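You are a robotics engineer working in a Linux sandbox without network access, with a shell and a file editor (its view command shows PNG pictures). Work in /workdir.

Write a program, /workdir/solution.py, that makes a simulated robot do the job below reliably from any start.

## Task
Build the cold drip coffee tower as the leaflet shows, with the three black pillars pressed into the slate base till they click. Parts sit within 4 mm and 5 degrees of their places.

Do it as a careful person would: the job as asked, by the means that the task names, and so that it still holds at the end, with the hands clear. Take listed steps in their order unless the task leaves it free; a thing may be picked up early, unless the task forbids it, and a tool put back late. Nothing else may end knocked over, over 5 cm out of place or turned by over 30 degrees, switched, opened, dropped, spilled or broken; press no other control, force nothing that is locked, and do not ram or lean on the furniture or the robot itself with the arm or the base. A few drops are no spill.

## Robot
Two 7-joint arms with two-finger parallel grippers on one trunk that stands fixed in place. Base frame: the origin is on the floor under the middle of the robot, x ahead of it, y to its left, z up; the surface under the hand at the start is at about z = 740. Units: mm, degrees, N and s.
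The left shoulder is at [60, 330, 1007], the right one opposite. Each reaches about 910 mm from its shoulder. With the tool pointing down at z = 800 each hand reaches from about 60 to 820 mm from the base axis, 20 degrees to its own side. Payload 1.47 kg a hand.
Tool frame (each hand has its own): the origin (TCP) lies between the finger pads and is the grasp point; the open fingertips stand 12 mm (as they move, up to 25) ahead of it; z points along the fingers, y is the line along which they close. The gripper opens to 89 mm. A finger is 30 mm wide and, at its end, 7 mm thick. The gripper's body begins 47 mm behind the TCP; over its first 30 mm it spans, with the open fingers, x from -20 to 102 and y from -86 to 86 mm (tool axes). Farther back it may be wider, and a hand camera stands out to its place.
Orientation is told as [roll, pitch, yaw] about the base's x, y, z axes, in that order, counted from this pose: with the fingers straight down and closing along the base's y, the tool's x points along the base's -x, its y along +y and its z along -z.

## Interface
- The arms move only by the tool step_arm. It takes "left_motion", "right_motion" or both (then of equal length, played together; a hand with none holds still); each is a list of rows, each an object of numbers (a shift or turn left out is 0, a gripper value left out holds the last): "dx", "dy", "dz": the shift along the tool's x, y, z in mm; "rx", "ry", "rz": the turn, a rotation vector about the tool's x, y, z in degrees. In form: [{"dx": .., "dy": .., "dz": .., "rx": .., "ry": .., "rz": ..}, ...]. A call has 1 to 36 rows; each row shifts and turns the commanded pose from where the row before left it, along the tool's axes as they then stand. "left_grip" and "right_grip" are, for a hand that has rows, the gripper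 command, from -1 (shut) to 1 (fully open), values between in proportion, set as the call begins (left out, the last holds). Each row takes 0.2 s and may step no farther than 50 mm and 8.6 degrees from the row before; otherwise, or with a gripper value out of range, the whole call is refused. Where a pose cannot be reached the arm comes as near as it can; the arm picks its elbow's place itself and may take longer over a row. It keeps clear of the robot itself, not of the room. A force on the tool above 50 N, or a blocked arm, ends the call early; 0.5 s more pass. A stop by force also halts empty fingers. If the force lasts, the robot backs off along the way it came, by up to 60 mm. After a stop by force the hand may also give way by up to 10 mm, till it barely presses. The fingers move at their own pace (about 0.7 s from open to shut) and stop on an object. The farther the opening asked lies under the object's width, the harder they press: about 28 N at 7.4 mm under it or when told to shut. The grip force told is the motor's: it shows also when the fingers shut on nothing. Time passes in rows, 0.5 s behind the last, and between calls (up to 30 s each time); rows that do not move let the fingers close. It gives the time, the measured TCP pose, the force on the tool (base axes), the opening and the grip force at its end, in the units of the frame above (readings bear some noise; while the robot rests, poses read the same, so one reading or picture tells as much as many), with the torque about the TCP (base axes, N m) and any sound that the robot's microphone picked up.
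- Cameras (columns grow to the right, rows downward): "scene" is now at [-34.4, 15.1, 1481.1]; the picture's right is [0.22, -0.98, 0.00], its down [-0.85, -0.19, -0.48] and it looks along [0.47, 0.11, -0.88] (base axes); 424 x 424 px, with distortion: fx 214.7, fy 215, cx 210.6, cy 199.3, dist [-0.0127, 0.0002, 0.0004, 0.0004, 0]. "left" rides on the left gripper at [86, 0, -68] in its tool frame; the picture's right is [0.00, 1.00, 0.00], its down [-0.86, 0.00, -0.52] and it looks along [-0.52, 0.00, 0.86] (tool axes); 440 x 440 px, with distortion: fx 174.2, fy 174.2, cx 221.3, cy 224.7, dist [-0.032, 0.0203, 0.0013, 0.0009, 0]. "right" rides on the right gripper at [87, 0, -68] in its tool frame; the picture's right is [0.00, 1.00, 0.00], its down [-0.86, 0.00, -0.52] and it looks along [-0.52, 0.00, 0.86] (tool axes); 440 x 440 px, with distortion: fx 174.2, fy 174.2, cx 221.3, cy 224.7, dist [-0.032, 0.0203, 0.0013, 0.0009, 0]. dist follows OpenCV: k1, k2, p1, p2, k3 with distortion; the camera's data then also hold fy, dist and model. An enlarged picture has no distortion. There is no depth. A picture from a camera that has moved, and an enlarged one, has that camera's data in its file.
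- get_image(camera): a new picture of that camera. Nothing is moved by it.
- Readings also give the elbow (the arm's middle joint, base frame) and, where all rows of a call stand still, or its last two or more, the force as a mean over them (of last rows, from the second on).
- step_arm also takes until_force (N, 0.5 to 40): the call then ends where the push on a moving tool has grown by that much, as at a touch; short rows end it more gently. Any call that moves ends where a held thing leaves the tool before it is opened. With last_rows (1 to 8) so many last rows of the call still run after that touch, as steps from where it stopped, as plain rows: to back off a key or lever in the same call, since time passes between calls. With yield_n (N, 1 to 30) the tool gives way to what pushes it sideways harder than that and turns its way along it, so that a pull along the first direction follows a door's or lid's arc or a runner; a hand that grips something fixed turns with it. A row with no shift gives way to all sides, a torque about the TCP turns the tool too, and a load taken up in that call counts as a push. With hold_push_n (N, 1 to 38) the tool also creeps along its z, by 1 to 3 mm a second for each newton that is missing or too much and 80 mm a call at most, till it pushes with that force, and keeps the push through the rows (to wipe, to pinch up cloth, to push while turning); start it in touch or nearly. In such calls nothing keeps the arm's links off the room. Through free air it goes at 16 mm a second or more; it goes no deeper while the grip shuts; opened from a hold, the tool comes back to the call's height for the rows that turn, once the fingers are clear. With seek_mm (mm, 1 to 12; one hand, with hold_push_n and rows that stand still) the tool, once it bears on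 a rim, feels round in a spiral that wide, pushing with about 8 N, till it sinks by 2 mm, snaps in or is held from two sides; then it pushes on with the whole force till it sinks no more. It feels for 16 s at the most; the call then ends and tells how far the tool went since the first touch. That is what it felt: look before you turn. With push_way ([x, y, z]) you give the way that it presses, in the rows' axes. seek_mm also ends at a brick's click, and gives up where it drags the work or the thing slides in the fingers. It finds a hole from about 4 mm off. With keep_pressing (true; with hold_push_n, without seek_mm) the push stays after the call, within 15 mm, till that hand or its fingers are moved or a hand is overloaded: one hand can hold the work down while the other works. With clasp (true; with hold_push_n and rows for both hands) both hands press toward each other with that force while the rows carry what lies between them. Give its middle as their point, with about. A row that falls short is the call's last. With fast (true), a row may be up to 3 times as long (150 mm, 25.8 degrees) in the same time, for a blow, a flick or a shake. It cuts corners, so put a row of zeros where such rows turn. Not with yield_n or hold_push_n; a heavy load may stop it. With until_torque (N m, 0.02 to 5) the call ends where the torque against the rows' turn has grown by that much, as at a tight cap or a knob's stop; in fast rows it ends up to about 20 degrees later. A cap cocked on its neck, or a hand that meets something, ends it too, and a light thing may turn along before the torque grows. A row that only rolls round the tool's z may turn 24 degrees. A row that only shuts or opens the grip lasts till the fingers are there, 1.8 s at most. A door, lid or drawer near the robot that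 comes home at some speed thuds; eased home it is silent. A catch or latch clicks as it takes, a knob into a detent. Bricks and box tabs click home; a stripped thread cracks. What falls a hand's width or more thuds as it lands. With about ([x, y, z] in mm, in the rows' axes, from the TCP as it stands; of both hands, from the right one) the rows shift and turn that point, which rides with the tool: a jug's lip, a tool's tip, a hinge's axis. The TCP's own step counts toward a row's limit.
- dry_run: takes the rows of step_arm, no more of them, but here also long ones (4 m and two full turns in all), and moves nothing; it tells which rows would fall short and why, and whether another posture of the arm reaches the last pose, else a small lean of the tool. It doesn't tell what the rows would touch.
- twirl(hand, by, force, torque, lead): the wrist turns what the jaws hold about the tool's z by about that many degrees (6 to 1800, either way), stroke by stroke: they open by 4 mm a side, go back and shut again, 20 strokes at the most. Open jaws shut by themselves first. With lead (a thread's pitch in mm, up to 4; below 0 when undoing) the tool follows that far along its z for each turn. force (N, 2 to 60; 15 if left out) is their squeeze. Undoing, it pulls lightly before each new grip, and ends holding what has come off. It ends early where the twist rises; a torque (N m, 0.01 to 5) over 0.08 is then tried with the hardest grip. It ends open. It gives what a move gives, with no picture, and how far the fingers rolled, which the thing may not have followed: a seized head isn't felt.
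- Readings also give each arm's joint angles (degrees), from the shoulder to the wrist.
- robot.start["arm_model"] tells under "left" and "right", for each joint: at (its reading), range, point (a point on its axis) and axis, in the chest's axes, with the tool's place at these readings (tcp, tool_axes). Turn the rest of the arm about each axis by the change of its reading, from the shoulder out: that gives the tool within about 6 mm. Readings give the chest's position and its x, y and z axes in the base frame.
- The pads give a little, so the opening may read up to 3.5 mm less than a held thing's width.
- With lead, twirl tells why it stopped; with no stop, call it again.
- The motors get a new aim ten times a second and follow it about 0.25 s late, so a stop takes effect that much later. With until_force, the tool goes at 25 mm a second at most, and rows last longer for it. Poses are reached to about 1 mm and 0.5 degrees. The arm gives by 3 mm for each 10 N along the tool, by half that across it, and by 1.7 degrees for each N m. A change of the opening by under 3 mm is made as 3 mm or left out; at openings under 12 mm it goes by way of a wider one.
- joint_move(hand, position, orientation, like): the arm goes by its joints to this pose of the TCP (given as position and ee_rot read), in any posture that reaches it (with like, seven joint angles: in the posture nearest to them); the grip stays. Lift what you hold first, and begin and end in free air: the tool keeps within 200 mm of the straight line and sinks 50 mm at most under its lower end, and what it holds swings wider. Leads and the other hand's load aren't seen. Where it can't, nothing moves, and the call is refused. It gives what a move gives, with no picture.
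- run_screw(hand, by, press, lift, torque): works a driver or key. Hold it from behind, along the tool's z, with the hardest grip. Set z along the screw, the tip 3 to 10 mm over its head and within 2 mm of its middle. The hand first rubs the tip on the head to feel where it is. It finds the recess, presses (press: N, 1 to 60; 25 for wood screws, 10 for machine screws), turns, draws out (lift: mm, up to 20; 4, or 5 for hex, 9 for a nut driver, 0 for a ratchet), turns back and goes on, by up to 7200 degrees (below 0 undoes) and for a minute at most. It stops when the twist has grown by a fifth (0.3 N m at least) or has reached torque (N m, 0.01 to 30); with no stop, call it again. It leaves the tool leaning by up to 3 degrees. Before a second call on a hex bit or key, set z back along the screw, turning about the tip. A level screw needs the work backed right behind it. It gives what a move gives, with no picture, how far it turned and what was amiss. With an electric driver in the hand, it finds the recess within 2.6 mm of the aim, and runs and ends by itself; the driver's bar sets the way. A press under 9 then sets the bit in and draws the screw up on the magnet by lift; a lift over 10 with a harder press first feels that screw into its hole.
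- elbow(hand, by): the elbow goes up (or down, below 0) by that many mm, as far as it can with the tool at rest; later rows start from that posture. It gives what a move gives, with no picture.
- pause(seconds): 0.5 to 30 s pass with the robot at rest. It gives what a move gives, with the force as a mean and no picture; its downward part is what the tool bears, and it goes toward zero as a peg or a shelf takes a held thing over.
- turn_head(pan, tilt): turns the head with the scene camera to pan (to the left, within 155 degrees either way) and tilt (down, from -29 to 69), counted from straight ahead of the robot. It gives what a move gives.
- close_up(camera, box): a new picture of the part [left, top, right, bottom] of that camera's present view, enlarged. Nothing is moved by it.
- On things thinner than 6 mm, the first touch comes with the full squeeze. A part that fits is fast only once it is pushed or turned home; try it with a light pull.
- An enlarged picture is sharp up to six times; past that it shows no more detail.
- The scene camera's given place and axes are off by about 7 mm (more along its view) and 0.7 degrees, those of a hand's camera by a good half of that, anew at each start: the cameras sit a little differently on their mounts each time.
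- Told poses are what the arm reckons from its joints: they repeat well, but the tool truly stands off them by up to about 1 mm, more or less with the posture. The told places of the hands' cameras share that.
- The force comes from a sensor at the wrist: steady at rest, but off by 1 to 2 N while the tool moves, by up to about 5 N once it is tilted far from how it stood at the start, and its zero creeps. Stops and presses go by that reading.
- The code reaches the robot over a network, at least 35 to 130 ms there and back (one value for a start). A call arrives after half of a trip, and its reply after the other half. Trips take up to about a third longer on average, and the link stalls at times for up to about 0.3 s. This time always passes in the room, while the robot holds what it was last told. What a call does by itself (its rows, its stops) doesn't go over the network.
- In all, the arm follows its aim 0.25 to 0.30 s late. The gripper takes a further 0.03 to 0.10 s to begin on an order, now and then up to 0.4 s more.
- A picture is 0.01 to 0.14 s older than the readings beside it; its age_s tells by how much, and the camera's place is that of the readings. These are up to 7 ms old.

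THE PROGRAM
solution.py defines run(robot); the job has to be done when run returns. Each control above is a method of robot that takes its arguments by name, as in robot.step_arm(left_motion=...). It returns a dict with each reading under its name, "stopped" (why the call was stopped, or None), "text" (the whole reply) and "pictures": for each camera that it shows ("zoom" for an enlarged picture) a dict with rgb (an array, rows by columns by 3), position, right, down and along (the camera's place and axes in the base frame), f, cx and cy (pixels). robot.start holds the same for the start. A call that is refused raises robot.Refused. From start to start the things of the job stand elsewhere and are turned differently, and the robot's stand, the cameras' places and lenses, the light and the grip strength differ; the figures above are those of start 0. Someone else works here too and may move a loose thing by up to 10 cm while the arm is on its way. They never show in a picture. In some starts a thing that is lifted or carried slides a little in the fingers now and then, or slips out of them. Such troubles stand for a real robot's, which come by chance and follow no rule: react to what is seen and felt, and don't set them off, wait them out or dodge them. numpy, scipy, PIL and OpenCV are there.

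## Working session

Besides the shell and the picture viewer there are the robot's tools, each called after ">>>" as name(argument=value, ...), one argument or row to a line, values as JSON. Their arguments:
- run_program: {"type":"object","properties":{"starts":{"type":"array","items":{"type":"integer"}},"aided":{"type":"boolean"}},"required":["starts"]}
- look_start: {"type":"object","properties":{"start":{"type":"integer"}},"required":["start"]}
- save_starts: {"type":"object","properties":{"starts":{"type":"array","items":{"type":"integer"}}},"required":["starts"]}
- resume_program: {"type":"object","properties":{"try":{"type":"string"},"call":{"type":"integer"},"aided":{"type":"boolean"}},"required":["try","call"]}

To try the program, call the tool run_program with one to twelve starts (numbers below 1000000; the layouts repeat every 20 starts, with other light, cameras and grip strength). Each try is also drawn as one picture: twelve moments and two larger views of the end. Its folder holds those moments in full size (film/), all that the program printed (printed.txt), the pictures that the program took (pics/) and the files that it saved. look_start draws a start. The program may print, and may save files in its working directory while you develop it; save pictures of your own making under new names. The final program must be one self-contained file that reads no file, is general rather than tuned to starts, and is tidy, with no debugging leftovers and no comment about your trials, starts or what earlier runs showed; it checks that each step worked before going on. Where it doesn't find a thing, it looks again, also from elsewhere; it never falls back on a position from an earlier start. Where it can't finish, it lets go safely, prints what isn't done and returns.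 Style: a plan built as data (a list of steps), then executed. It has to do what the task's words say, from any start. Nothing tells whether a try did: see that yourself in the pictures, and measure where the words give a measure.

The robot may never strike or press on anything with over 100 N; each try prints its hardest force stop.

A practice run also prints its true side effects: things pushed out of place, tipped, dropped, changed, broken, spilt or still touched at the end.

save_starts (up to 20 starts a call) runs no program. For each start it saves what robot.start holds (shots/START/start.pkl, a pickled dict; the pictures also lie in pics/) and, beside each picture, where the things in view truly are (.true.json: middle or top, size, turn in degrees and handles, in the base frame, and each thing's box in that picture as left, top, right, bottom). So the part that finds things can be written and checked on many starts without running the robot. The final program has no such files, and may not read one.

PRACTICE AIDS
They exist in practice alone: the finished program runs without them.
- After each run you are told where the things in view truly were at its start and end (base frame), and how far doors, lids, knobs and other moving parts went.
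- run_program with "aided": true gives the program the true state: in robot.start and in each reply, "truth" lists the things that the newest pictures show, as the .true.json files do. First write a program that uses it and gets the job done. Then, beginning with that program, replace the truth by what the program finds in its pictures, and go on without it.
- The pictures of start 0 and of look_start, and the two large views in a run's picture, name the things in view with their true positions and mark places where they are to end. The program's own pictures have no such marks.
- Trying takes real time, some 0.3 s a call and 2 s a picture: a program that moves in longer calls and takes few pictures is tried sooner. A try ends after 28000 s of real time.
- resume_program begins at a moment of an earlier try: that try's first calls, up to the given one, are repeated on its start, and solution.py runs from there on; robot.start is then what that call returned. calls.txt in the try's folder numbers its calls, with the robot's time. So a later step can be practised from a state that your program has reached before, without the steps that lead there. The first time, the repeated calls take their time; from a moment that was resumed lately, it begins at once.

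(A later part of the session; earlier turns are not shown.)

View /workdir/runs/026_start2058/film.png

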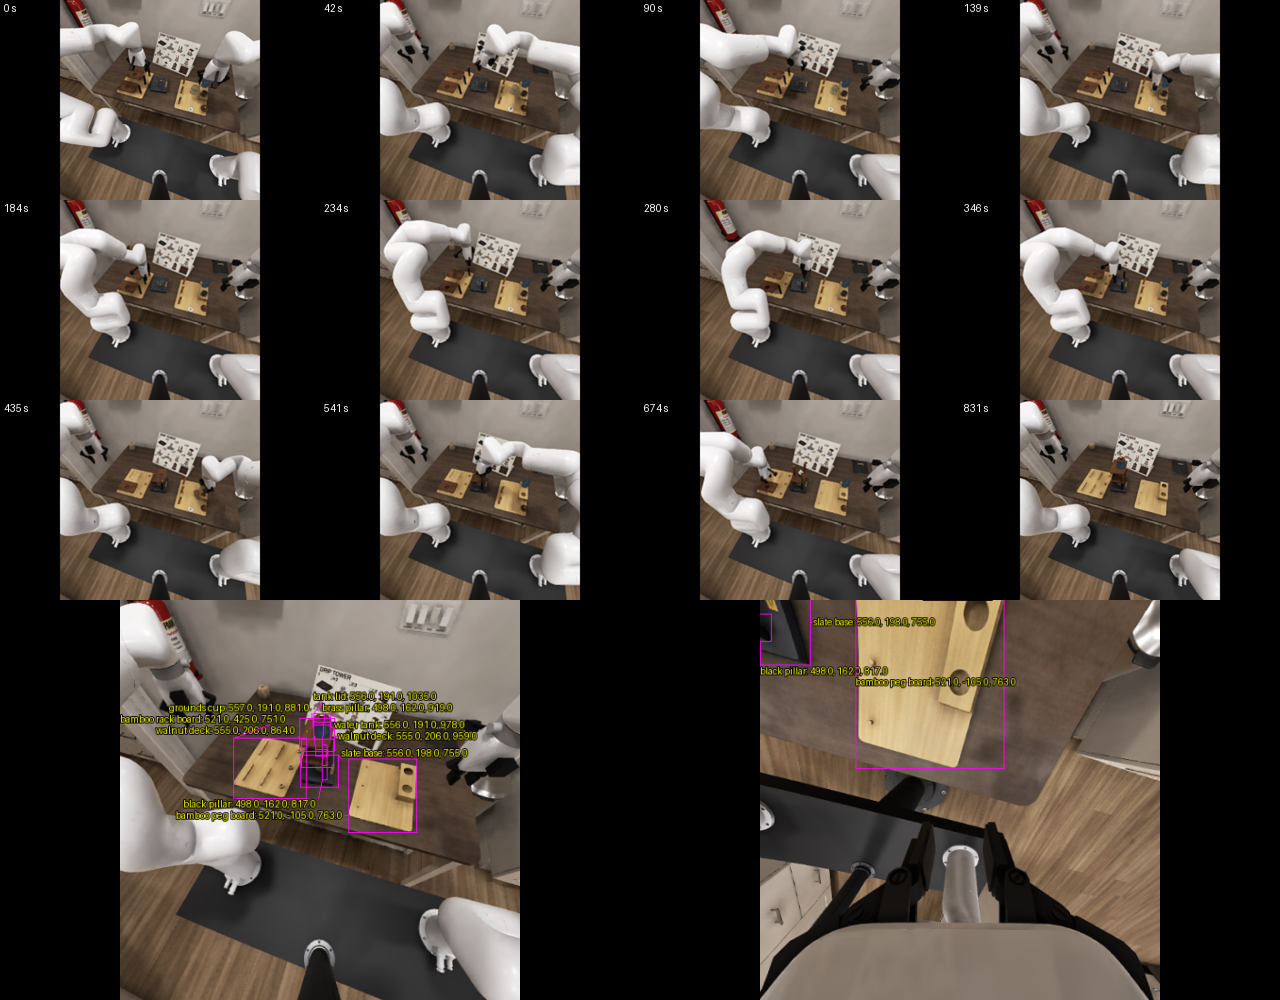

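View /workdir/runs/026_start2046/film.png

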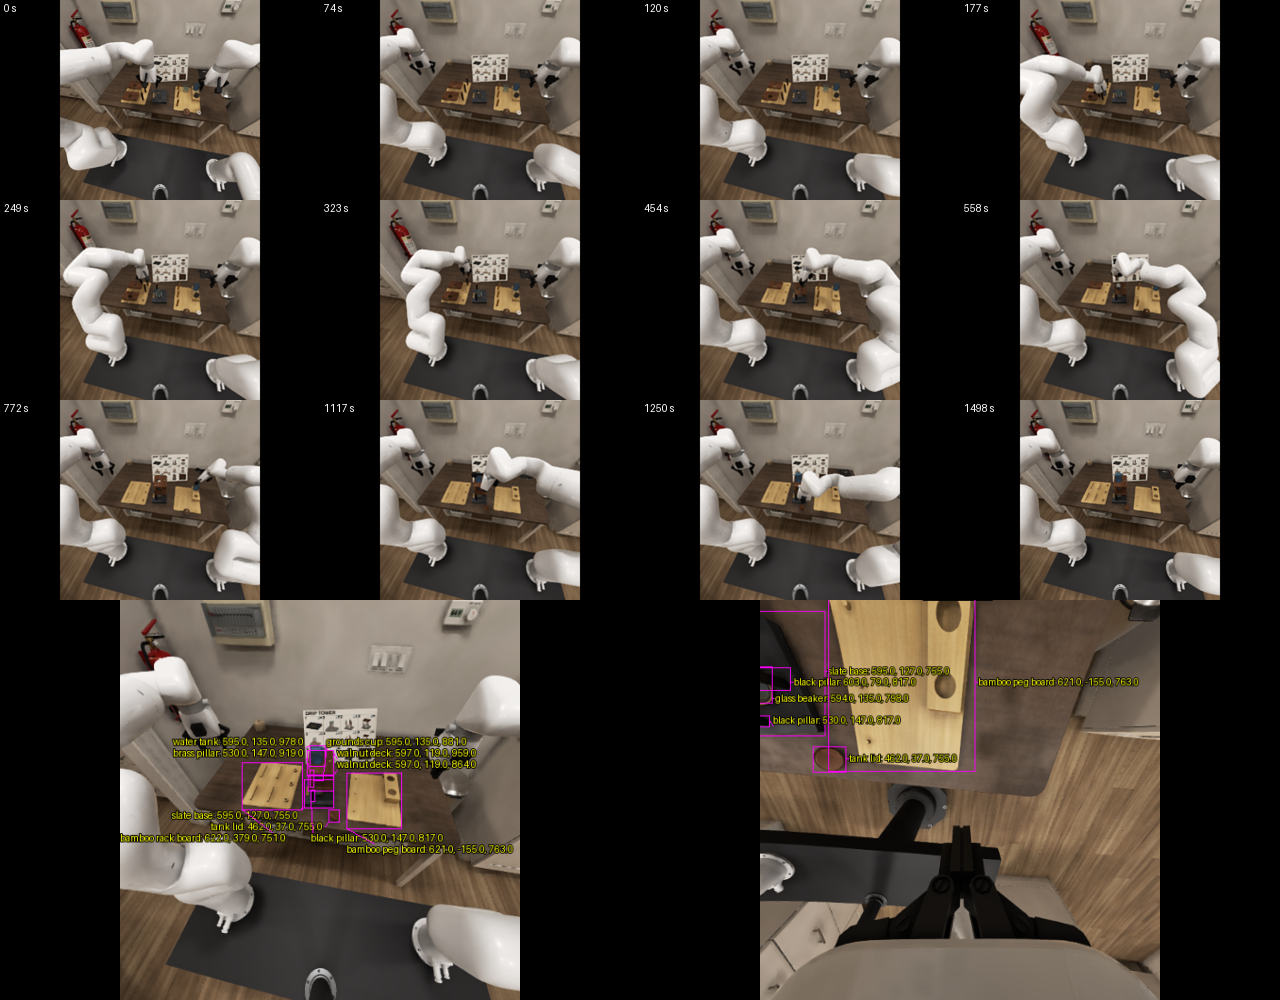

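```bash
cd /workdir && for d in runs/020_* runs/021_* runs/026_*; do if [ -s $d/printed.txt ]; then echo "$d: $(grep -v 'no hand can' $d/printed.txt | sed 's/Trying again: the //' | tr '\n' ' ' | cut -c1-220)"; fi; done; cat tmp/dev_resume.py; echo ------; cat tmp/mk_resume.py; echo ------; cat tmp/dev_drop2.py; echo -----; cat tools/devlib.py; ls runs/022_start1100 runs/024_start1213; nproc; free -g
```

```text
runs/021_start2010: tank lid has slipped. 
runs/021_start2016: walnut deck has slipped. brass pillar has slipped. brass pillar has slipped. 
runs/021_start2017: tank lid has slipped. 
runs/021_start2023: walnut deck has slipped. tank lid has slipped. 
runs/026_start2041: walnut deck has slipped. water tank has slid in the fingers. 
runs/026_start2045: brass pillar has slipped. brass pillar has slipped. 
runs/026_start2046: walnut deck has slipped. tank lid has slipped. 
runs/026_start2053: brass pillar has slipped. brass pillar has slipped. Gave up: the brass pillar is nowhere to be seen. Not done: second brass pillar, third brass pillar, upper deck, water tank, lid. 
runs/026_start2058: walnut deck has slipped. 
import base64, zlib
STATE = pickle.loads(zlib.decompress(base64.b64decode('eJzt2Al4VOW5OHC2ACJYsF4votW0boiixSV1P1NjHTTAVdFKbQEnySQTCJkwmciioIJsdqhSRkXqgstV6bW2tbXFdVIXlhYstYpLqaKiglTAfanFO5OZAS0a6fPvv/fe5/n9njzMOd/3fud7z/ud72TCxZ2uPL1zu1aT0n1TJU3JSCKZzh12aUrGGxuj1ekhqZKq+njV6HS4XUGqR320JjmyMd5Ul6yLN6SHp/uGQ+OOX561IhwaUdMqHLpixTVZ86OpnVvDo9GRiXiyNbh4oe0PooVr537iiaroF4b3ag0fl6hrSo5MxhNjm794SPfWIfHGaENdQ206HPr2Ma15pnZtba9N1GVvO1GYPhzcc02+Nz/RqHhdQ7I00lBbH23K3/eQpiNywi1lhYlayvZoHREODW8ptJQekY8JnVWoTUvk9EIy3fK1qa+Mj8tfr5BoODT+N4XLpE9uHRRN7ZKoq439fd0n9CxMUr+qWPevFurePR/fZuEzhfvbevUdrvyu+fh/qPQ98mO2r/2X8x2fV/zCXNtXf2ihsi3lg/KPX8vW+p3XsdB1XLHlrAn5irZEQoV8di5UaFv5h6QK15n8/cKazb2jWP6qWLQpWfqp8hfLt+0gdPn44tLm4yPj88nmwoPNxbIfW/bihr3K+2+rTWt3sXVr3Ke6t69sMS6azS4WjVSXNkYaDilN1tXnlzvUpfjgnbpHYZW7NtZVJZsT2ZTy+70q2hBtPey69b5Suzc0j2mccOjIqngieuiY5vpkXSSRiExIp7qPTESr4g1NyURzVTI9N50qaY1Mp7o0VOdD5qYr2k1Ll7evTM9In5nuW9G+ouO0dOzwVEl1ckJjNDekQ83R6Vkz870dU+2PTw8ZMuS0j7Na/6lol0xXzirvPT+X7h5HtuT3S8/8eo24OpTOdqdKWlctHRsQOzI3W6zsk3OdmB1d+nh8ZJfHFgbTLlz5i++8sylTrFfr6E7V8XENbQweu2ePNf2vWJdZvPruSy9ceXPmyZ1iX6sfvzaTnzpSH88+uJ8/+pGTflL33Ni1QdA6fEFwSvrdziPnrcuPbl+TfeTH5DdsqkPV+OzZqPwTnD2bkD2Lrc8/7x1qcmdj8ouWzTi7xT5jzpL8nH1v7XbK/s0dLsv0L99rw4tl/YL857FbPz91+yVj4tXR+nSqcyJSXRfJH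pREaqMjm7Kb7fa5yftHTf4w1TFRW7n9bINvz/1UdJyRjh2X6tA84JOLeOFnLeJJLcd2bQcAAAAAAAAAAAAAAAAAAAAAAAAAAAAAAAAAAAAAAAAAAAAAAAAAAAAAAAAAAAAAAAAAAAAAAAAAAAAAAAAAAAAAAAAAAAAAAAAAAAAAAAAAAAAAAAAAAAAAAAAAAAAAAAAAAAAAAAAAAAAAAAAAAAAAAAAAAAAAAAAAAAAAAAAAAAAAAAAAAAAAAAAAAAAAAAAAAAAAAAAAAAAAAAAAAAAAAAAAAAAAAAAAAAAAAAAAAAAAAAAAAAAAAAAAAAAAAAAAAAAAAAAAAAAAAAAAAAAAAAAAAAAAAAAAAAAAAAAAAAAAAAAAAAAAAAAAAAAAAAAAAAAAAAAAAAAAAAAAAAAAAAAAAAAAAAAAAAAAAAAAAAAAAAAAAAAAAAAAAAAAAAAAAAAAAAAAAAAAAAAAAAAAAAAAAAAAAAAAAAAAAAAAAAAAAAAAAAAAAAAAAAAAAAAAAAAAAAAAAAAAAAAAAAAAAAAAAAAAAAAAAAAAAAAAAAAAAAAAAAAAAAAAAAAAAAAAAAAAAAAAAAAAAAAAAAAAAAAAAAAAAAAAAAAAAAAAAAAAAAAAAAAAAAAAAAAAAAAAAAAAAAAAAAAAAAAAAAAAAAAAAAAAAAAAAAAAAAAAAAAAAAAAAAAAAAAAAAAAAAAAAAAAAAAAAAAAAAAAAAAAAAAAAAAAAAAAAAAAAAAAAAAAAAAAAAAAAAD/Slc+1j5/kE6mK5tTJYm62lgyPSndN9W1Md5Ul6yLN6RjA2JHVrSblo6VzUifme5b0b6iY/bkxFnlvedfk7WwKdT6+Ux9S+uVDp8Tyl2seK3PH/3D3100MDNpcJBPYHPw4eRR9yfnDgtaR3eqjo9ra+qX39zn8fjIDUH/8r02vFh2bqb3AUNLbv7hmvzgkkh9vKG2jdHF6Pzo04LC1TK50bFh4VB0cU1OqkPV+HQ4NHph7v7mZ88mZM/qdy/01eTOipGdquuaPutmS/Iz9v1o4RuPD65ckDm5Lr552rJ0kH6388h5g84OPl2E/DqkSsbEq6P16VTnRKS6LpI9KInURkc2pcPBLRNfCN+52wWxmu1mGrwo91PRcUY6NmbWSS2ru/6rHyUAAAAAAAAAAAAAAAAAAAAAAAAAAAAAAAAAAAAAAAAAAAAAAAAAAAAAAAAAAAAAAAAAAAAAAAAAAAAAAAAAAAAAAAAAAAAAAAAAAAAAAAAAAAAAAAAAAAAAAAAAAAAAAAAAAAAAAAAAAAAAAAAAAAAAAAAAAAAAAAAAAAAAAAAAAAAAAAAAAAAAAAAAAAAAAAAAAAAAAAAAAAAAAAAAAAAAAAAAAAAAAAAAAAAAAAAAAAAAAAAAAAAAAAAAAAAAAAAAAAAAAAAAAAAAAAAAAAAAAAAAAAAAAAAAAAAAAAAAAAAAAAAAAAAAAAAAAAAAAAAAAAAAAAAAAAAAAAAAAAAAAAAAAAAAAAAAAAAAAAAAAAAAAAAAAAAAAAAAAAAAAAAAAAAAAAAAAAAAAAAAAAAAAAAAAAAAAAAAAAAAAAAAAAAAAAAAAAAAAAAAAAAAAAAAAAAAAAAAAAAAAAAAAAAAAAAAAAAAAAAAAAAAAAAAAAAAAAAAAAAAAAAAAAAAAAAAAAAAAAAAAAAAAAAAAAAAAAAAAAAAAAAAAAAAAAAAAAAAAAAAAAAAAAAAAAAAAAAAAAAAAAAAAAAAAAAAAAAAAAAAAAAAAAAAAAAAAAAAAAAAAAAAAAAAAAAAAAAAAAAAAAAAAAAAAAAAAAAAAAAAAAAAAAAAAAAAAAAAAAAAAAAAAAAAAAAAAAAAAAAAAAAAAAAAAAAAAAAAAAAAAAAAAAAAAAAAAAAAAAAAAAAAAAAA+D/tyhXt8wfpZLqyOdWpPlqTTE9K9011bYw31SXr4g3p2IDYkRXtpqVjZTPSZ6b7VrSv6Jg9OXFWee/512QtHBtasTwrNSL/+cScUO5aqZJEXW0s2cboyOFnf73fwvIgP//mYMm9i2Z33vztoHV0p+r4uLamvnf0Th8sqN0Q5C8yNPPu1X+eO2Pamvzgkkh9vKG2jdHF6P7le214sey0oHC1TG50bFg4FF1ck5PqUDU+HQ6NXpi7z/nZswnZs/rdC301ubNiZKfquqbPutmS/Ix9P1r4xuODKxdkTq6Lb562LB2k3+08ct6gs4Mf/u6igZlJg4PieuTzHxOvjtanU50Tkeq6SPagJFIbHdmUDgfXtJofq9lupsGLcj8VHWekY2NmndSyuuv/xNMEAAAAAAAAAAAAAAAAAAAAAAAAAAAAAAAAAAAAAAAAAAAAAAAAAAAAAAAAAAAAAAAAAAAAAAAAAAAAAAAAAAAAAAAAAAAAA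AAAAAAAAAAAAAAAAAAAAAAAAAAAAAAAAAAAAAAAAAAAAAAAAAAAAAAAAAAAAAAAAAAAAAAAAAAAAAAAAAAAAAAAAAAAAAAAAAAAAAAAAAAAAAAAAAAAAAAAAAAAAAAAAAAAAAAAAAAAAAAAAAAAAAAAAAAAAAAAAAAAAAAAAAAAAAAAAAAAAAAAAAAAAAAAAAAAAAAAAAAAAAAAAAAAAAAAAAAAAAAAAAAAAAAAAAAAAAAAAAAAAAAAAAAAAAAAAAAAAAAAAAAAAAAAAAAAAAAAAAAAAAAAAAAAAAAAAAAAAAAAAAAAAAAAAAAAAAAAAAAAAAAAAAAAAAAAAAAAAAAAAAAAAAAAAAAAAAAAAAAAAAAAAAAAAAAAAAAAAAAAAAAAAAAAAAAAAAAAAAAAAAAAAAAAAAAAAAAAAAAAAAAAAAAAAAAAAAAAAAAAAAAAAAAAAAAAAAAAAAAAAAAAAAAAAAAAAAAAAAAAAAAAAAAAAAAAAAAAAAAAAAAAAAAAAAAAAAAAAAAAAAAAAAAAAAAAAAAAAAAAAAAAAAAAAAAAAAAAAAAAAAAAAAAAAAAAAAAAAAAAAAAAAAAAAAAAAAAAAAAAAAAAAAAAAAAAAAAAAAAAAAAAAAAAAAAAAAAAAAAAAAAAAAAAAAAAAP9nXRnZPX+QTqYrm5tTO0USY0aOiVdH69OT0n1jN2f/SXWIJNPD033DoSHjz9gwbe9F4Zaj3i8clO1xTdb8cGj4w0fkhFtKw3fuNvGFgeHQWVVPdTuh8ZZwS+T01uBoqiQRaaiN5i6Vu1pLdE3rxOFQ4SDa2jq8XaF1+MWfaP3s2K7F2JoFXxh7TksxNtRWbDbLxnhdQ7KYZWhIcY5kfo5wsXLRHene84h8WUITr12etSIcavxra0u++5S3Ct3ji9kl9q7JyXc3/bIwKDq9tTXb8qsd7x5XXrj4iKbCwehTW1cre5OdIuPrmor3WEx520Fm8yduItjw/oIr+q/pEQ6e/7e7m177RezT9xgs+eabuz7VtEc488Trc2KJn301nHn9Jyc9vGzj8nz32skf/OlrK18OB+v6vvPQ5d87KJx5qEPz/qd0u7W1O/PqXVseHfO9v2bj/jr5io+v3i8cPPRUU++PTh+YH/3yUbcPm3DCM+Hg1XcPHvXqk7XhzCmbO89edO+SfPdpZS9u2Ku8fzjoVzwoZh5NdW6qr6uOtt7lrLxoqmOyqjH/LI/7ZuHJ3VqdM0rzI1M7JePx+pGR8dGtFSrWIxwcW5ynMHM+jWP/bvZwpt8nujPFLIut2+obbY4lcvvsqdachpbl17GlfFB+ZVtO+ai1aOHQeR1eyG6sC8Itxxa2XuiscfmN1hIJsvvs5qeisWf+d++s2It/v6da2t5Tn9N9eE2hShcVJ65f8MnRz+QXtmVyqrA94ud/Ylc0F/ZKy9hrCg9A45Yd757Qs5Ba/arCltt2exs+dzsFn9xOmU0Hjbh+z67zw8GKvRdl13KfT99e5qH+u3y7U++54cxLY5t/8NWrhoaD9R26n3rviKPy3S9ccdV985a8FA5emfOHIcetKAsHq+9evTjYbdf8k/hqanLf/XYen904Ay5/tNMl8ez1Su5vf3PDYfnRL2c3aOkj12bjllYMX171RjgTqhz8+BsLP/q77dRnuwc19vYn9lHs3Xw1ehVKvbUax+Tfd9HY+9vtnMK+3bob8jMWW7funOLUX5hQc/a3Vcm4eKK+OrdLU92a6iPJaGllpCmajg2IHVnRblo6VjYjfWa6b0X7ik4VnaanYyfOKr849ty/T0p9vDI46ryVCxc/szFzyVXRPgcPOzSIXHHL0B/9bUqoV59VP862Bz/tnRyQi/v3Kyujw0cckbl2n5VfWjN5YOiEo5tfOvfU/sGK67odPvXRI4Kfz+337McfbwruPH7zC6m9ZoTatWlzkPs9Oz2d6lkZGVMZj5c2RmtLK+ORRHWbSY9ePuXZ87OT9P5T5S7rR8/IFC+3/3v7dh68ckqo0B7UF+KK/ZdOXjzwpgPrWj4vmdaP0h1Oulch6USkavQOZL3l9Tsbv/70pmDfJTfUHnjUPVuz7lv5ytt9B0wJFdqDYlyx/627Fo1ac3Byu6y2fJyz6R/NuntlItLUVNpYV18fSbSZ8IrfvHb4wdkJdrri5pJfHzJ7a8JnLE3/9tTbJocK7UExrtg/Z/rPp15w27ltl/m8HU141Dfat2vXVpo/Lb3wD/2y0790/o3vVR2xLc15iUtXzlg8JVRoD4pxxf7xp03cEpz8L0uz3TtTp9z8zKBgv7E7dXrr402ZW+K//9I760Znlszr+W8PfDg1dObA/5q7pXPnzN96/nbBTutHZ8YtmvvHt3Lpdj5vyrg3hrZcPmnsYdnlzjw271f7RZ8elDny2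aXD5lzTJfPACX9bU//1mTuYZmrn2kS8uaG6qbSqubHN1d974dqXJs9ZG1zyqxd+Nm/quszah044IJgTybzz7DnjHus2NXRfdccV6anrgnVvzn5vWjbuKyMe/tuuq7+XuXv4zNHtzx4Yeqdfn/mzhtUEZ2yYlz7wvlBmYPLHf3kvez9/unTT6AEXX7aj+XYbl32PJUqTkYbRbaZ755cvviG3uje/urr3yrJtT8HkpuuPmXbk9FChPSjGFfu/vH63k1fdP7btp+DiHd5dXXOJlma/abWZ7ISBh/TcN5vEBQ8dPX3fe7cl+/17Js9at+zCUKE9KMYV+48etvn8c+aMajvZHX5kUztXJ+oaS5uqEtFoQ5v5Hvjom2f/+BcbMqvXTfnG6k5rMu2eu33R6/sPDY7sMO3X3bLPwi631HV9vtOa4PxBZWtuzsb9vPbR+Kq3K4O7y/u9fvBZA0N/OOnNkseO3jfz2ux9Xn/riGhwY/f33no/e1+XDJ122IIuqR3Nt3ttfe7VVRmNjI62/eq6fPplz7fvtTEYvceABa+sezJY22fYoOuTHYJfnjP5nWHtpob6/OmoC/687slM3YbrZr7dc2PQ546HHzmhW0Owe2bNzOuOGRiqq/pw1E2dzwpGPHTbo6vOrM8sHdD9lTeyCZfec+1vLnn9H3jX1ud+N+zAu3boAbf88uW65syKh+sOuDO7y1PXLhrwtUMmZb6cfmDJfx58aeiOq3cZ+atsAhuXdY+m5jdn9uv73FcW/tfE4CuD5u/zwb3fCa1O/+ePlj4+MfP7P248sX/XSZnj/vrn71yfje+x5qez507Z4ZdY8xe8xA4eftHme7psDA78WeMPBu2xKjPz+elLn97z0uC0ZbMfe/Rbl4TOfaVXj7N6rwpuHXHHjb27bgzCT1x/7tN3TQpWbui84djn/yN0+LwHZq/4eEYmdtuwy3///ujMYVcftKQqm+ah0fMHLp36T0vzxYkPLLu6+8Zg1eEH1Vy35cngxCUbh/9++aWZG6+95aIpB03Nfq195M09tzyZWf9gZUm3HhuDJ2b+5Yfrj28KPnj7wfJf/+jrLf2umvjBg6umB8cPn733sr5DMh/94D9+eWE2zfXjD3zotmk7vr/GReobmpOl1dGqtl9es8fcdG6/6X8Ijrkzc96rizdmHpnZbvRPno5kXrlgxY2jP54SOmXk2rEbFm8MZiy94fG9snFlK79VNuCs7wZjVu/c76lzB4b+ctNP9n15yumZzH1LK155tTpzb3Dgnrn9de0uQ3vtsmZH37Wjvv8FZX1i07ph3733nuDADfuEp6/a9lpaXXZTfFWPyaFCe6YYV+wvr3py7xO7nb9dGu0L07d+tOxoWbN/rtdHIzWfW9DjUh1qjk7Pmplv7RgLhgwZclruq1LrPxXtshfJ3svAt5894LItm4KrTn4iSJ89d+sr+PWG8iOXvDwrVGgPinHF/vF3n9n1hU7f/Zxc/7HvkKkusXh9dTTR+of1qGOz5Rj1zS9Ygt2+P+ec3K+v/WetKrv/uG2/OXbukzz3e9+YHiq0B8W4Yv+4187/8/IT/jlfdtrK77l9b1vd86lNwYdPn3rqOZdv+5JbuezZQwZ3nRwqtAfFuGJ/ePqAL31l/ajPmb+QX+P/e36Lv3X3CW9lH90+S/f/2uXztuV3+kfH9kpsmBYqtAfFuGL/0m90WP9iy5j/7/nt96M3Hn4vO++ytW+/csDV2/Lb9PhB94QvnBIqtAfFuGJ/v2XX/abnGfX/lPyiqY7RRCL3H565nVaTbPuPhPUlN+T+Crn1lj6/fbK8V2b5htOTt80tzwyo+d0vdr/jzeCus3a64bBf9wwOe+/23rmvs/s/1+fKmffVZ9Z3P7nHy933C709/IoFl19ZHow74oTfNt1XHxxz9OZ73szGPfbd7mdf+fBLmR1JOFWSqKuNtZ3nXfX3x+7IXveqHmvKbm1c82BF/L1v9Tp1SvD+d17LHP1yr9C8LoMfvGFyt0z6zt/1/2M2ruzwtctPWzIx2PnhOx8aU92xZcJp51y2ZeCUzMwR/d+btGRiptuDi6+6KBt32WuXTrov02OHCtuc6lQdb4imK7o0H/rfgQkdtw==')))
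def _run(robot):
    robot.start = STATE['start']; b = Builder(robot); S = b.scene
    for arm in b.arms: arm.rest(); arm.aim = arm.pose; arm.camera.error = STATE['err'][arm.side]
    W = [Thing(KINDS[k], P) for k, P in STATE['world']]; S.base, S.boards, S.parts = W[0], W[1:3], W[3:]
    S.fixtures = [Thing(LEAFLET_STAND, STATE['leaf'])] + [Thing(HOLDER, upright(P)) for P in STATE['holders']]
    for step in PLAN[:STATE['done']]: b.tower[step] = min((p for p in S.parts if p.kind is step.kind), key=lambda p: distance(p.pose, b.seat(step)))
    b.begun = ([p for p in S.parts if p.fallen] + [None])[0]
    pass
    try: b.build(PLAN)
    except (Failure, robot.Refused) as failure: print('Gave up', failure)
    b.withdraw()
for _n in ('shove', 'draw_out', 'lay_aside'): _trace(Builder, _n)
------
"""mk_resume.py RUN SHOT : dev wrapper that restores the program's knowledge as at a shot"""
exec(open('/workdir/tools/data.py').read())
import base64,zlib
r=Run(sys.argv[1]); i=int(sys.argv[2]); h=r.shots[i]; n=int(sys.argv[1].split('start')[1])%20
LEAF={**pickle.load(open('/workdir/tmp/leaf0.pkl','rb')),**pickle.load(open('/workdir/tmp/leaf1.pkl','rb'))}
start={k:v for k,v in r.start.items() if k not in('truth','text')}
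start['pictures']={k:{**v,'rgb':np.zeros_like(v['rgb'])} for k,v in start['pictures'].items()}
first=[s for s in r.shots if len(s['world'])==16][0]['world']
def plain(x):
    return {k:plain(v) for k,v in x.items()} if isinstance(x,dict) else x
st=dict(start=plain(start),world=h['world'],leaf=LEAF[n],holders=[P for k,P in first if 'pillar' in k],err={s:[g for g in r.shots if g['side']==s][-1]['error'] for s in('left','right')},done=int(sys.argv[3]))
open('/workdir/tmp/dev_resume.py','w').write('''import base64, zlib
STATE = pickle.loads(zlib.decompress(base64.b64decode(%r)))
def _run(robot):
    robot.start = STATE['start']; b = Builder(robot); S = b.scene
    for arm in b.arms: arm.rest(); arm.aim = arm.pose; arm.camera.error = STATE['err'][arm.side]
    W = [Thing(KINDS[k], P) for k, P in STATE['world']]; S.base, S.boards, S.parts = W[0], W[1:3], W[3:]
    S.fixtures = [Thing(LEAFLET_STAND, STATE['leaf'])] + [Thing(HOLDER, upright(P)) for P in STATE['holders']]
    for step in PLAN[:STATE['done']]: b.tower[step] = min((p for p in S.parts if p.kind is step.kind), key=lambda p: distance(p.pose, b.seat(step)))
    b.begun = ([p for p in S.parts if p.fallen] + [None])[0]
    LOST
    try: b.build(PLAN)
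    except (Failure, robot.Refused) as failure: print('Gave up', failure)
    b.withdraw()
for _n in ('shove', 'draw_out', 'lay_aside'): _trace(Builder, _n)
'''.replace('LOST',sys.argv[4] if len(sys.argv)>4 else 'pass')%base64.b64encode(zlib.compress(pickle.dumps(st))).decode())
print('call',h['n'])
------
# ---- dev: lets the load fall at a random point of its carry
DROP = dict(rng=None, armed=False, done=set())
ODDS = {BRASS_PILLAR: 0.85, BLACK_PILLAR: 0.25, LID: 1.0, DECK: 0.25}
_co = Builder.carry_out
def _co2(self, step):
    if DROP['rng'] is None: DROP['rng'] = np.random.default_rng(int(abs(SPY.start['pictures']['left']['rgb'].astype(int).sum())))
    if step.name not in DROP['done']:
        DROP['done'].add(step.name); DROP['armed'] = DROP['rng'].random() < ODDS.get(step.kind, 0)
    return _co(self, step)
Builder.carry_out = _co2
_st = Arm.step
def _st2(self, rows, **o):
    if DROP['armed'] and self.load and 'put' in STACK and len(rows) > 6 and not o:
        P, ok = self.aim, []
        for k, r in enumerate(rows):
            P = P @ displacements(np.array([[r.get(n, 0) for n in ('dx', 'dy', 'dz', 'rx', 'ry', 'rz')]]))[0]
            foot = apply(P @ self.hold, (0, 0, 0))
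            if BASE.solids[0].side_distance(apply(inverse(BUILDER.scene.base.pose), foot)) > 15 and foot[2] > TABLE + 45 and k > 1: ok.append((k + 1, round(foot[2] - TABLE)))
        if ok:
            DROP['armed'] = False; k, fall = ok[DROP['rng'].integers(len(ok))]; g = f'{self.side}_grip'
            log('INJECT DROP', self.load.kind.name, k, len(rows), 'fall', fall); FAILS.append('DROP')
            _st(self, rows[:k]); _st(self, [STILL] * 3, **{g: float(min(1, (self.opening + 14) / 44.5 - 1))}); r = _st(self, [STILL], **{g: -1.0})
            r['stopped'] = 'injected'; return r
    return _st(self, rows, **o)
Arm.step = _st2
_trace(Builder, 'lay_aside')
_print = print
def print(*a, **k):
    if 'file' in k or not str(a[0]).startswith('Trying'): _print(*(a if a[0] != 'calls' else a[:8]), **k)
-----
import numpy as np, time
from scipy.spatial.transform import Rotation as Rot
R0=np.diag([-1.,1.,-1.])
def rpy(r,p,y): return Rot.from_euler('xyz',[r,p,y],degrees=True).as_matrix()@R0
def down(yaw,tilt=0):
    return Rot.from_euler('z',yaw,degrees=True).as_matrix()@Rot.from_euler('y',tilt,degrees=True).as_matrix()@R0
class Dev:
    def __init__(s,robot):
        s.robot=robot; s.last=dict(robot.start)
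    def up(s,r):
        s.last.update(r); return r
    def pose(s,h):
        return np.array(s.last[h+'_position']), rpy(*s.last[h+'_ee_rot'])
    def rows(s,h,p,R=None,step=35,turn=7,n=1):
        p0,Ra=s.pose(h); R=Ra if R is None else R; p=np.array(p,float)
        w=Rot.from_matrix(Ra.T@R).as_rotvec()
        n=max(n,int(np.ceil(np.linalg.norm(p-p0)/step)),int(np.ceil(np.degrees(np.linalg.norm(w))/turn)))
        out=[]
        for i in range(n):
            Ri=Ra@Rot.from_rotvec(w*i/n).as_matrix()
            d=Ri.T@(p-p0)/n; a=np.degrees(w)/n
            out.append(dict(dx=d[0],dy=d[1],dz=d[2],rx=a[0],ry=a[1],rz=a[2]))
        return [{k:float(v) for k,v in r.items()} for r in out]
    def show(s,h,tag,r):
        print(h,tag,'->',r[h+'_position'],r[h+'_ee_rot'],'F',r[h+'_ft_force'],'op',r[h+'_opening'],r[h+'_gripper_force'],r['stopped'],'J',r[h+'_joint angles'],[l for l in r['text'].split('\n') if not l.startswith(('left_','right_','clock','chest','head','left j','right j'))])
    def go(s,h,p,R=None,grip=None,step=35,turn=7,n=1,rest=2,**kw):
        rows=s.rows(h,p,R,step,turn,n)+[{}]*rest
        if grip is not None: kw[h+'_grip']=float(np.clip(grip/44.5-1,-1,1))
        for i in range(0,len(rows),36):
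            r=s.up(s.robot.step_arm(**{h+'_motion':rows[i:i+36]},**kw))
        s.show(h,f'go {np.round(p,1)}',r)
        return r
    def grip(s,h,mm):
        r=s.up(s.robot.step_arm(**{h+'_motion':[{}],h+'_grip':float(np.clip(mm/44.5-1,-1,1))}))
        s.show(h,f'grip {mm}',r)
        return r
    def zoom(s,cam,P,half):
        if not hasattr(s,'cams'): s.cams={}
        if cam=='scene': c=s.robot.start['pictures']['scene']
        else:
            p,R=s.pose(cam); c=dict(s.robot.start['pictures'][cam])
            c['position']=p+R@[86,0,-68]; c['right']=R@[0,1,0]; c['down']=R@[-.857,0,-.515]; c['along']=R@[-.515,0,.857]
        d=np.array(P)-c['position']; z=d@c['along']
        u=c['cx']+c['f']*(d@c['right'])/z; v=c['cy']+c['f']*(d@c['down'])/z
        W=c['rgb'].shape[0]; h=min(c['f']*half/z,W/2)
        u=np.clip(u,h,W-h); v=np.clip(v,h,W-h)
        return s.robot.close_up(camera=cam,box=[float(u-h),float(v-h),float(u+h),float(v+h)])
    def truth(s,name,src=None):
        return [t for t in (src or s.robot.start)['truth'] if t['name']==name]
runs/022_start1100:
calls.txt
data.pkl
film.png
log.txt
printed.txt
rest.pkl
solution.py

runs/024_start1213:
calls.txt
data.pkl
film.png
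log.txt
printed.txt
solution.py
2
               total        used        free      shared  buff/cache   available
Mem:               3           0           3           0           0           3
Swap:              0           0           0
```

```bash
cd /workdir && cat tools/mock.py; echo ------; cat tmp/dev_rest.py; echo -----; cat tmp/dev_log.py; echo ----; cat tools/data.py; echo; cat tools/build.py tools/sub.py
```

```text
"""Offline check of the planner: ideal robot, truth as sight. mock.py [fall] starts..."""
import sys,glob,pickle,json,os,time
os.environ['OMP_NUM_THREADS']='1'; os.environ['OPENBLAS_NUM_THREADS']='1'
for f in sorted(glob.glob('/workdir/src/*.py')): exec(compile(open(f).read(),f,'exec'))
src=open('/workdir/tmp/dev_log.py').read()
exec(src[src.index('KINDS ='):src.index('class Spy')]); exec(src[src.index('def truth_pose'):src.index('SHOTS = []')])
FALL=sys.argv[1]=='fall'
class Mock:
    Refused=KeyError
    def __init__(s,n):
        s.start=pickle.load(open(f'/workdir/shots/{n}/start.pkl','rb'))
        s.truth=[t for f in sorted(glob.glob(f'/workdir/shots/{n}/pics/*.true.json')) for t in json.load(open(f))['things']]
        if not any('rack' in t['name'] for t in s.truth):
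            c=[t for t in s.truth if 'peg' in t['name']][0]['centre']; s.truth.append(dict(name='bamboo rack board',centre=[c[0],c[1]+530,751],size=[250,320,22],yaw=-90,tilt=0))
        s.things=[]
        for t in s.truth:
            if t['name'] in KINDS:
                P=truth_pose(t)
                if not any(x.kind.name==t['name'] and distance(x.pose,P)<30 for x in s.things): s.things.append(Thing(KINDS[t['name']],P))
ST={}
LEAF={**pickle.load(open('/workdir/tmp/leaf0.pkl','rb')),**pickle.load(open('/workdir/tmp/leaf1.pkl','rb'))}
Camera.look=lambda s,p:1
def ff(s,v):
    T=R.things; s.base=[t for t in T if t.kind is BASE][0]; s.boards=[t for t in T if t.kind in KITS]
    c=np.mean([b.pose for b in s.boards],0)[:3,3]
    s.fixtures=[Thing(LEAFLET_STAND,shift(-float(os.environ.get('NEAR',0)))@LEAF[n%20]),*(Thing(CLUTTER,b.pose) for b in s.boards)]
def fk(s,board,v):
    if len(v)<2: ST['bad'].append('kit views')
    s.parts+=[t for t in R.things if t.kind in KITS[board.kind]]
    s.fixtures=[t for t in s.fixtures if t.kind is not CLUTTER or distance(t.pose,board.pose)>1]
def cal(s,v):
    if len(v)<4: ST['bad'].append('calib views')
Scene.find_furniture=ff; Scene.find_kit=fk; Scene.calibrate=cal; Scene.measure=lambda *a:[]; Scene.measure_load=lambda *a:None
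def fa(s,t,v,c,span,hints):
    if len(v)<2: ST['bad'].append('find views')
    return [Match(t.pose,1,200,1)]
Scene.sightings=fa
def move(s,*poses,pace=30.,**o):
    rows=s.rows(poses,pace); ST['t']+=len(rows)*.2+.8
    way=np.array([blend(a,b,k) for a,b in zip([s.aim,*poses],poses) for k in (.5,1)])
    q,p,strain=s.postures(way)
    ST['stretch']=max(ST['stretch'],length(p[:,5]-s.shoulder).max()); ST['j6']=min(ST['j6'],q[:,5].min()); ST['j7']=max(ST['j7'],abs(q[:,6]).max()); ST['j5']=max(ST['j5'],abs(q[:,4]).max())
    if np.isinf(strain).any(): ST['bad'].append((ST['step'],s.side,way[np.isinf(strain)][0][:3,3].round().tolist(),q[np.isinf(strain)][0].round().tolist()))
    s.aim=s.pose=poses[-1]; s.joints=q[-1]
    if s.load: s.load.pose=s.pose@s.hold
Arm.move=move
def grip(s,o): s.opening=o or ST['w']; ST['t']+=1.2
Arm.grip=grip; Arm.rest=lambda s:None
Arm.swing_to=lambda s,p:(setattr(s,'aim',p),setattr(s,'pose',p))
Builder.lower=Builder.press_home=lambda s,arm,seated:(arm.move(seated,pace=1.2),True)[1]
_c=Builder.close_on
def close_on(s,arm,thing,grasp,*start):
    ST['w']=jaw_width(thing.kind,grasp)
    ST['out'].append(f"{thing.kind.name.split()[-1][:3]}:{arm.side[0]}{180-tilt(grasp):.0f}"); _c(s,arm,thing,grasp,*start)
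Builder.close_on=close_on
for n in map(int,sys.argv[1+FALL:]):
    ST.update(t=0,stretch=0,j6=180,j7=0,j5=0,bad=[],out=[],step='look'); t0=time.time(); rng=np.random.default_rng(n)
    R=Mock(n); b=Builder(R)
    try:
        b.look_round()
        for step in PLAN:
            ST['step']=step.name
            if FALL and step.kind.round:
                t=[p for p in b.scene.parts if p.kind is step.kind and p not in b.tower.values()][0]; b.begun=t; k=t.kind; old=t.pose
                for _ in range(200):
                    c=old[:3,3]+rng.uniform(-100,100,3); t.pose=shift(*c)@turn(z=rng.uniform(0,360))@turn(y={LID:139,SCREEN:122}.get(k,90))@shift(z=-k.height/2)
                    pts=apply(t.pose,k.skin); g=b.scene.ground(t.middle[None],t)[0]; t.pose=raised(t.pose,g-pts[:,2].min())
                    if lift_needed(apply(t.pose[None],k.skin),b.scene.besides(t),0)[0]<1: break
                b.look_for(t)
                try: b.choose(step)
                except Failure: ST['out'].append('NOGRASP'); t.pose=old
            b.carry_out(step)
        b.withdraw()
    except Failure as e: print('   FAIL',e)
    print(n,' '.join(ST['out']),*[f"{k}={ST[k]:.0f}" for k in ('t','stretch','j5','j6','j7')],f'cpu{time.time()-t0:.0f}',ST['bad'][:3],flush=True)
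------
# ---- dev: where do dropped pillars come to rest?
def _run(robot):
    b = Builder(robot); b.look_round(); S = b.scene
    rng = np.random.default_rng(int(robot.start['pictures']['left']['rgb'].astype(int).sum())); out = []
    for step in brass + black:
        ghosts = []
        if step in brass:
            for s in (*black, lower_deck, cup):
                b.tower[s] = Thing(s.kind, b.seat(s)); ghosts.append(b.tower[s])
        S.parts += ghosts
        try:
            b.begun = None; arm = b.fetch(step); thing = arm.load
            spin = b.best_spin(arm, step, thing, inverse(arm.hold))[1]; seated = b.seat(step) @ spin @ inverse(arm.hold)
            real = arm.step; state = {}
            def cut(rows, **o):
                if len(rows) > 6 and not state:
                    k = int(rng.integers(1, len(rows) - 1)); g = f'{arm.side}_grip'; real(rows[:k]); state['from'] = thing.pose
                    for op in (22, 30): real([STILL], **{g: op / 44.5 - 1})
                    r = real([STILL], **{g: -1.0}); r['stopped'] = 'injected'; return r
                return real(rows, **o)
            arm.step = cut
            try: b.travel(arm, shift(*-50 * unit(seated[:3, 0] * (1, 1, 0))) @ raised(seated, step.depth + 30))
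            finally: del arm.step
        except Failure as e: log('F', e)
        for g in ghosts: S.parts.remove(g)
        b.tower.clear()
        if not any(a.load for a in b.arms) or 'from' not in state: b.back_off(); b.lost.clear(); continue
        arm.load = None; arm.aim = arm.pose; S.parts.remove(thing); b.park(arm); robot.pause(seconds=5)
        T = [t for c in ('scene', 'left', 'right') for t in robot.get_image(camera=c)['truth'] if t['name'] == thing.kind.name]
        T = [t for t in T if t['centre'][2] > 700 and all(length(t['centre'] - p.middle) > 12 for p in S.parts if p.kind is thing.kind)
             and all(length(np.array(t['centre']) - o['centre']) > 12 for o in out if o.get('centre'))]
        rec = dict(kind=thing.kind.name, start=state['from'])
        if T:
            rec.update(T[0]); thing.pose = shift(*T[0]['centre']) @ shift(z=-thing.kind.height / 2)
            for m in b.scan(thing, np.array(T[0]['centre'], float), 12, 240, -30)[:1]: rec.update(pose=m.pose, share=m.share); thing.pose = m.pose
            S.fixtures.append(thing)
        rec['world'] = [(t.kind.name, t.pose) for t in S.besides(thing)[1:]]; out.append(rec); pickle.dump(out, open('rest.pkl', 'wb'))
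        log('REST', thing.kind.name, state['from'][:3, 3].round(), rec.get('centre'), rec.get('tilt'), rec.get('share'), thing.middle.round())
    b.withdraw()
-----
# ---- dev: logging wrapper
import pickle, time, traceback
LOGF = open('log.txt', 'w')
def log(*a):
    print(*a, file=LOGF, flush=True)
KINDS = {k.name: k for k in (BASE, DECK, BLACK_PILLAR, BRASS_PILLAR, BEAKER, CUP, SCREEN, TANK, LID, PEG_BOARD, RACK_BOARD)}
class Spy:
    def __init__(s, robot):
        s.r = robot; s.start = robot.start; s.Refused = robot.Refused; s.n = 0; s.truth = robot.start.get('truth') or []; s.clock = 0; s.calls=[]
    def __getattr__(s, name):
        def call(**kw):
            try: r = getattr(s.r, name)(**kw)
            except s.Refused as e: log('REFUSED', name, e); raise
            s.n += 1; s.clock = r.get('clock', s.clock)
            if r.get('truth'): s.truth = r['truth']
            s.calls.append((s.n, name, {k: v for k, v in r.items() if k not in ('pictures', 'text')}))
            h = 'left' if 'left_motion' in kw or kw.get('hand') == 'left' or kw.get('camera') == 'left' else 'right'
            extra = [l for l in r['text'].split('\n') if not l.startswith(('left_', 'right_', 'clock', 'chest', 'head', 'left j', 'right j'))]
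            if name in ('get_image', 'close_up'): log(f'  #{s.n} {s.clock} {name} {h}')
            elif name == 'dry_run': log(f'  #{s.n}', extra)
            else:
                o = {k: (round(v,2) if isinstance(v,float) else v) for k, v in kw.items() if not k.endswith('motion') and k not in ('like', 'position', 'orientation', 'hand', 'push_way')}
                x = ' '.join(extra).replace('the force on the tool changed by as much as was asked', 'touch').split('; the commanded')[0]
                log(f'  #{s.n} {s.clock} {h[0]} n{len(kw.get(h + "_motion", []))}', o or '', r[h + '_position'], r[h + '_ee_rot'], 'F', r[h + '_ft_force'], 'M', r[h + '_wrist_torque'], 'op', r[h + '_opening'], 'J', np.round(r[h + '_joint angles']).astype(int).tolist(), x[:200])
                if 'heard' in r['text'] and 'snap' not in r['text']: log('HEARD', s.n, [l for l in extra if 'heard' in l])
            return r
        return call
def truth_pose(t):
    k = KINDS[t['name']]; c = np.array(t['centre'], float)
    yaw = t['yaw'] + (90 if 'board' in t['name'] else 0)
    P = shift(*c) @ turn(y=-t['tilt'] if t['tilt'] > 8 else 0) @ turn(z=yaw)
    return P @ shift(0, -{'slate base': 7.5, 'walnut deck': 15.5}.get(t['name'], 0), -t['size'][2] / 2)
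SHOTS = []
def versus(kind, pose):
    c = apply(pose, (0, {'slate base': 7.5, 'walnut deck': 15.5}.get(kind.name, 0), kind.height / 2))
    T = [t for t in SPY.truth if t['name'] == kind.name]
    if not T: return ''
    t = min(T, key=lambda t: length(c - t['centre']))
    return f"err {(c - t['centre']).round(1)} ttilt {t['tilt']}"
_view = View.__init__
def _v(self, camera, picture):
    _view(self, camera, picture); arm = camera.arm; S = BUILDER.scene
    things = [t for t in (S.base, *S.boards, *S.parts) if t]
    SHOTS.append(dict(tag=STACK[-1] if STACK else '', stack=list(STACK), side=arm.side, pic=picture, opening=arm.opening, truth=SPY.truth, n=SPY.n, error=camera.error,
                      world=[(t.kind.name, t.pose) for t in things], load=things.index(arm.load) if arm.load else None, hold=arm.hold))
View.__init__ = _v
_srun = Search.run
def _s(self, *g):
    t0 = time.process_time(); m = _srun(self, *g); mid = (0, 0, self.kind.height / 2)
    moved = (apply(m.pose, mid) - (apply(g[0], mid) if len(g) == 1 else 0)).round(1)
    if 'measure_load' in STACK: return m
    log(f'    see[{len(SHOTS) - 1}] {self.kind.name} share {m.share:.2f} n{m.seen} col {m.colour:.2f} {"moved" if len(g) == 1 else "at"} {moved} tilt {tilt(m.pose):.1f}', versus(self.kind, m.pose), f'{time.process_time() - t0:.0f}s')
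    return m
Search.run = _s
_ml = Scene.measure_load
def _ml2(self, arm):
    before = arm.load.middle; _ml(self, arm)
    log(f'    load[{len(SHOTS) - 1}] {arm.load.kind.name} moved {(arm.load.middle - before).round(1)} tilt {tilt(arm.load.pose):.1f}', versus(arm.load.kind, arm.load.pose))
Scene.measure_load = _ml2
_ch = Builder.choose
def _ch2(self, step):
    thing, arm, grasp = r = _ch(self, step); log(f'    chose {arm.side} lean {180 - tilt(grasp):.0f} at {thing.middle.round()} tilt {tilt(thing.pose):.0f}'); return r
Builder.choose = _ch2
_mis = Builder.misplacement
def _m(self, step, thing):
    v = _mis(self, step, thing); log(f'    misplaced {v:.1f}'); return v
Builder.misplacement = _m
_init = Builder.__init__
def _i(self, robot):
    global BUILDER
    BUILDER = self; _init(self, robot)
Builder.__init__ = _i
_run = run
def run(robot):
    global SPY
    SPY = Spy(robot)
    t0 = time.process_time()
    try: _run(SPY)
    except Exception: log(traceback.format_exc()); print(traceback.format_exc()[-600:])
    finally:
        pickle.dump(dict(shots=SHOTS, calls=SPY.calls, start={k: v for k, v in robot.start.items()}), open('data.pkl', 'wb'))
        print('calls', SPY.n, 'clock', SPY.clock, 'cpu', round(time.process_time() - t0), 'pics', len(SHOTS), 'failures', FAILS)
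STACK, FAILS = [], []
def _trace(cls, name, quiet=False):
    f = getattr(cls, name)
    def g(self, *a, **k):
        if not quiet: log(name.upper(), *[getattr(x, 'name', None) or getattr(getattr(x, 'kind', None), 'name', None) or getattr(x, 'side', '') for x in a], getattr(self, 'side', ''))
        STACK.append(name)
        try: return f(self, *a, **k)
        except Failure as e:
            if not getattr(e, 'told', 0): log('FAILURE in', name, e); FAILS.append(str(e)[4:44]); e.told = 1
            raise
        finally: STACK.pop()
    setattr(cls, name, g)
for _n in ('carry_out', 'hand_over', 'press_home', 'lower', 'put_back', 'survey', 'look_for', 'back_off', 'straighten', 'withdraw'): _trace(Builder, _n)
for _n in ('fetch', 'put', 'let_go', 'overview', 'close_on'): _trace(Builder, _n, True)
for _n in ('measure', 'measure_load'): _trace(Scene, _n, True)
_trace(Arm, 'seek')
_cal = Scene.calibrate
def _c(self, views):
    _cal(self, views); e = views[0].camera.error; log('  camera', e[:3, 3].round(1), rotation_vector(e).round(2), 'base', versus(BASE, self.base.pose))
Scene.calibrate = _c
----
"""Offline access to kept shots, with the current sources."""
import sys,glob,pickle,json,os,time,types
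os.environ['OMP_NUM_THREADS']='1'; os.environ['OPENBLAS_NUM_THREADS']='1'
for f in sorted(glob.glob('/workdir/src/*.py')): exec(compile(open(f).read(),f,'exec'))
cv2.setNumThreads(1)
np.set_printoptions(suppress=True,precision=2,linewidth=200)
src=open('/workdir/tmp/dev_log.py').read()
exec(src[src.index('KINDS ='):src.index('class Spy')]); exec(src[src.index('def truth_pose'):src.index('SHOTS = []')])
log=lambda *a:None
RUNS=['011_start0']+[f'012_start{n}' for n in (21,42,66,87,109,133,156,179)]
class Run:
    def __init__(s,name):
        s.name=name; d=pickle.load(open(f'/workdir/runs/{name}/data.pkl','rb')); s.shots,s.calls,s.start=d['shots'],d['calls'],d['start']
        s.arms={k:Arm(s,k) for k in ('left','right')}; s.cams={k:a.camera for k,a in s.arms.items()}
        if os.path.exists(f'/workdir/tmp/cal_{name}.pkl'):
            for k,e in pickle.load(open(f'/workdir/tmp/cal_{name}.pkl','rb')).items(): s.cams[k].error=e
    def view(s,i):
        h=s.shots[i]
        if 'error' in h and not os.path.exists(f'/workdir/tmp/cal_{s.name}.pkl'): s.cams[h['side']].error=[g for g in s.shots if g['side']==h['side']][-1]['error']
        h=s.shots[i]; s.arms[h['side']].opening=h['opening']; pic=dict(h['pic'])
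        if 'dist' in pic:
            K=np.array([[pic['f'],0,pic['cx']],[0,pic['f'],pic['cy']],[0,0,1]]); pic['rgb']=cv2.undistort(pic['rgb'],K,np.array(pic['dist']))
        return View(s.cams[h['side']],pic)
    def world(s,i): return [Thing(KINDS[n],P) if n in KINDS else None for n,P in s.shots[i]['world']]
    def truth(s,i,kind,near):
        c=[(distance(truth_pose(t),near),truth_pose(t),t) for t in s.shots[i]['truth'] if t['name']==kind.name]
        return min(c,key=lambda x:x[0]) if c else (999,near,None)
    def tagged(s,tag,side=None): return [i for i,h in enumerate(s.shots) if h['tag']==tag and side in (None,h['side'])]
def draw(view,items,others=(),label='',S=2):
    im=cv2.resize(view.rgb.astype(np.uint8),None,fx=S,fy=S,interpolation=cv2.INTER_CUBIC)
    im=(255*(im/255.)**0.7).astype(np.uint8)
    for kind,pose in items:
        pt,px,nm,sh=(e[0] for e in view.contours(kind,pose[None])); sh=sh&view.in_sight(pt,others)
        m=view.edge_match(px,nm,1.5)
        for p,v in zip(px[sh],m[sh]): cv2.circle(im,(int((p.real+.5)*S*4-2),int((p.imag+.5)*S*4-2)),3*S,(0,255,0) if v>.4 else (255,0,0),-1,cv2.LINE_AA,2)
    cv2.putText(im,label,(3,13*S),0,0.42*S,(255,255,0),S); return im
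def sheet(ims,cols,S=None,out='/workdir/tmp/m.png'):
    ims=[cv2.resize(i,(S,S),interpolation=cv2.INTER_AREA) if S else i for i in ims]
    while len(ims)%cols: ims.append(ims[0]*0)
    cv2.imwrite(out,np.vstack([np.hstack(ims[i:i+cols]) for i in range(0,len(ims),cols)])[...,::-1])

import sys,glob
text='\n\n'.join(open(f).read().strip('\n')+'\n' for f in sorted(glob.glob('/workdir/src/*.py')))
for f in sys.argv[1:]: text+='\n\n'+open(f).read()
open('/workdir/solution.py','w').write(text)
compile(text,'solution.py','exec')
print(len(text.split('\n')),'lines')
def sub(f,a,b,n=1):
    s=open(f).read(); assert s.count(a)>=1,(f,a); open(f,'w').write(s.replace(a,b) if n==0 else s.replace(a,b,n))
```

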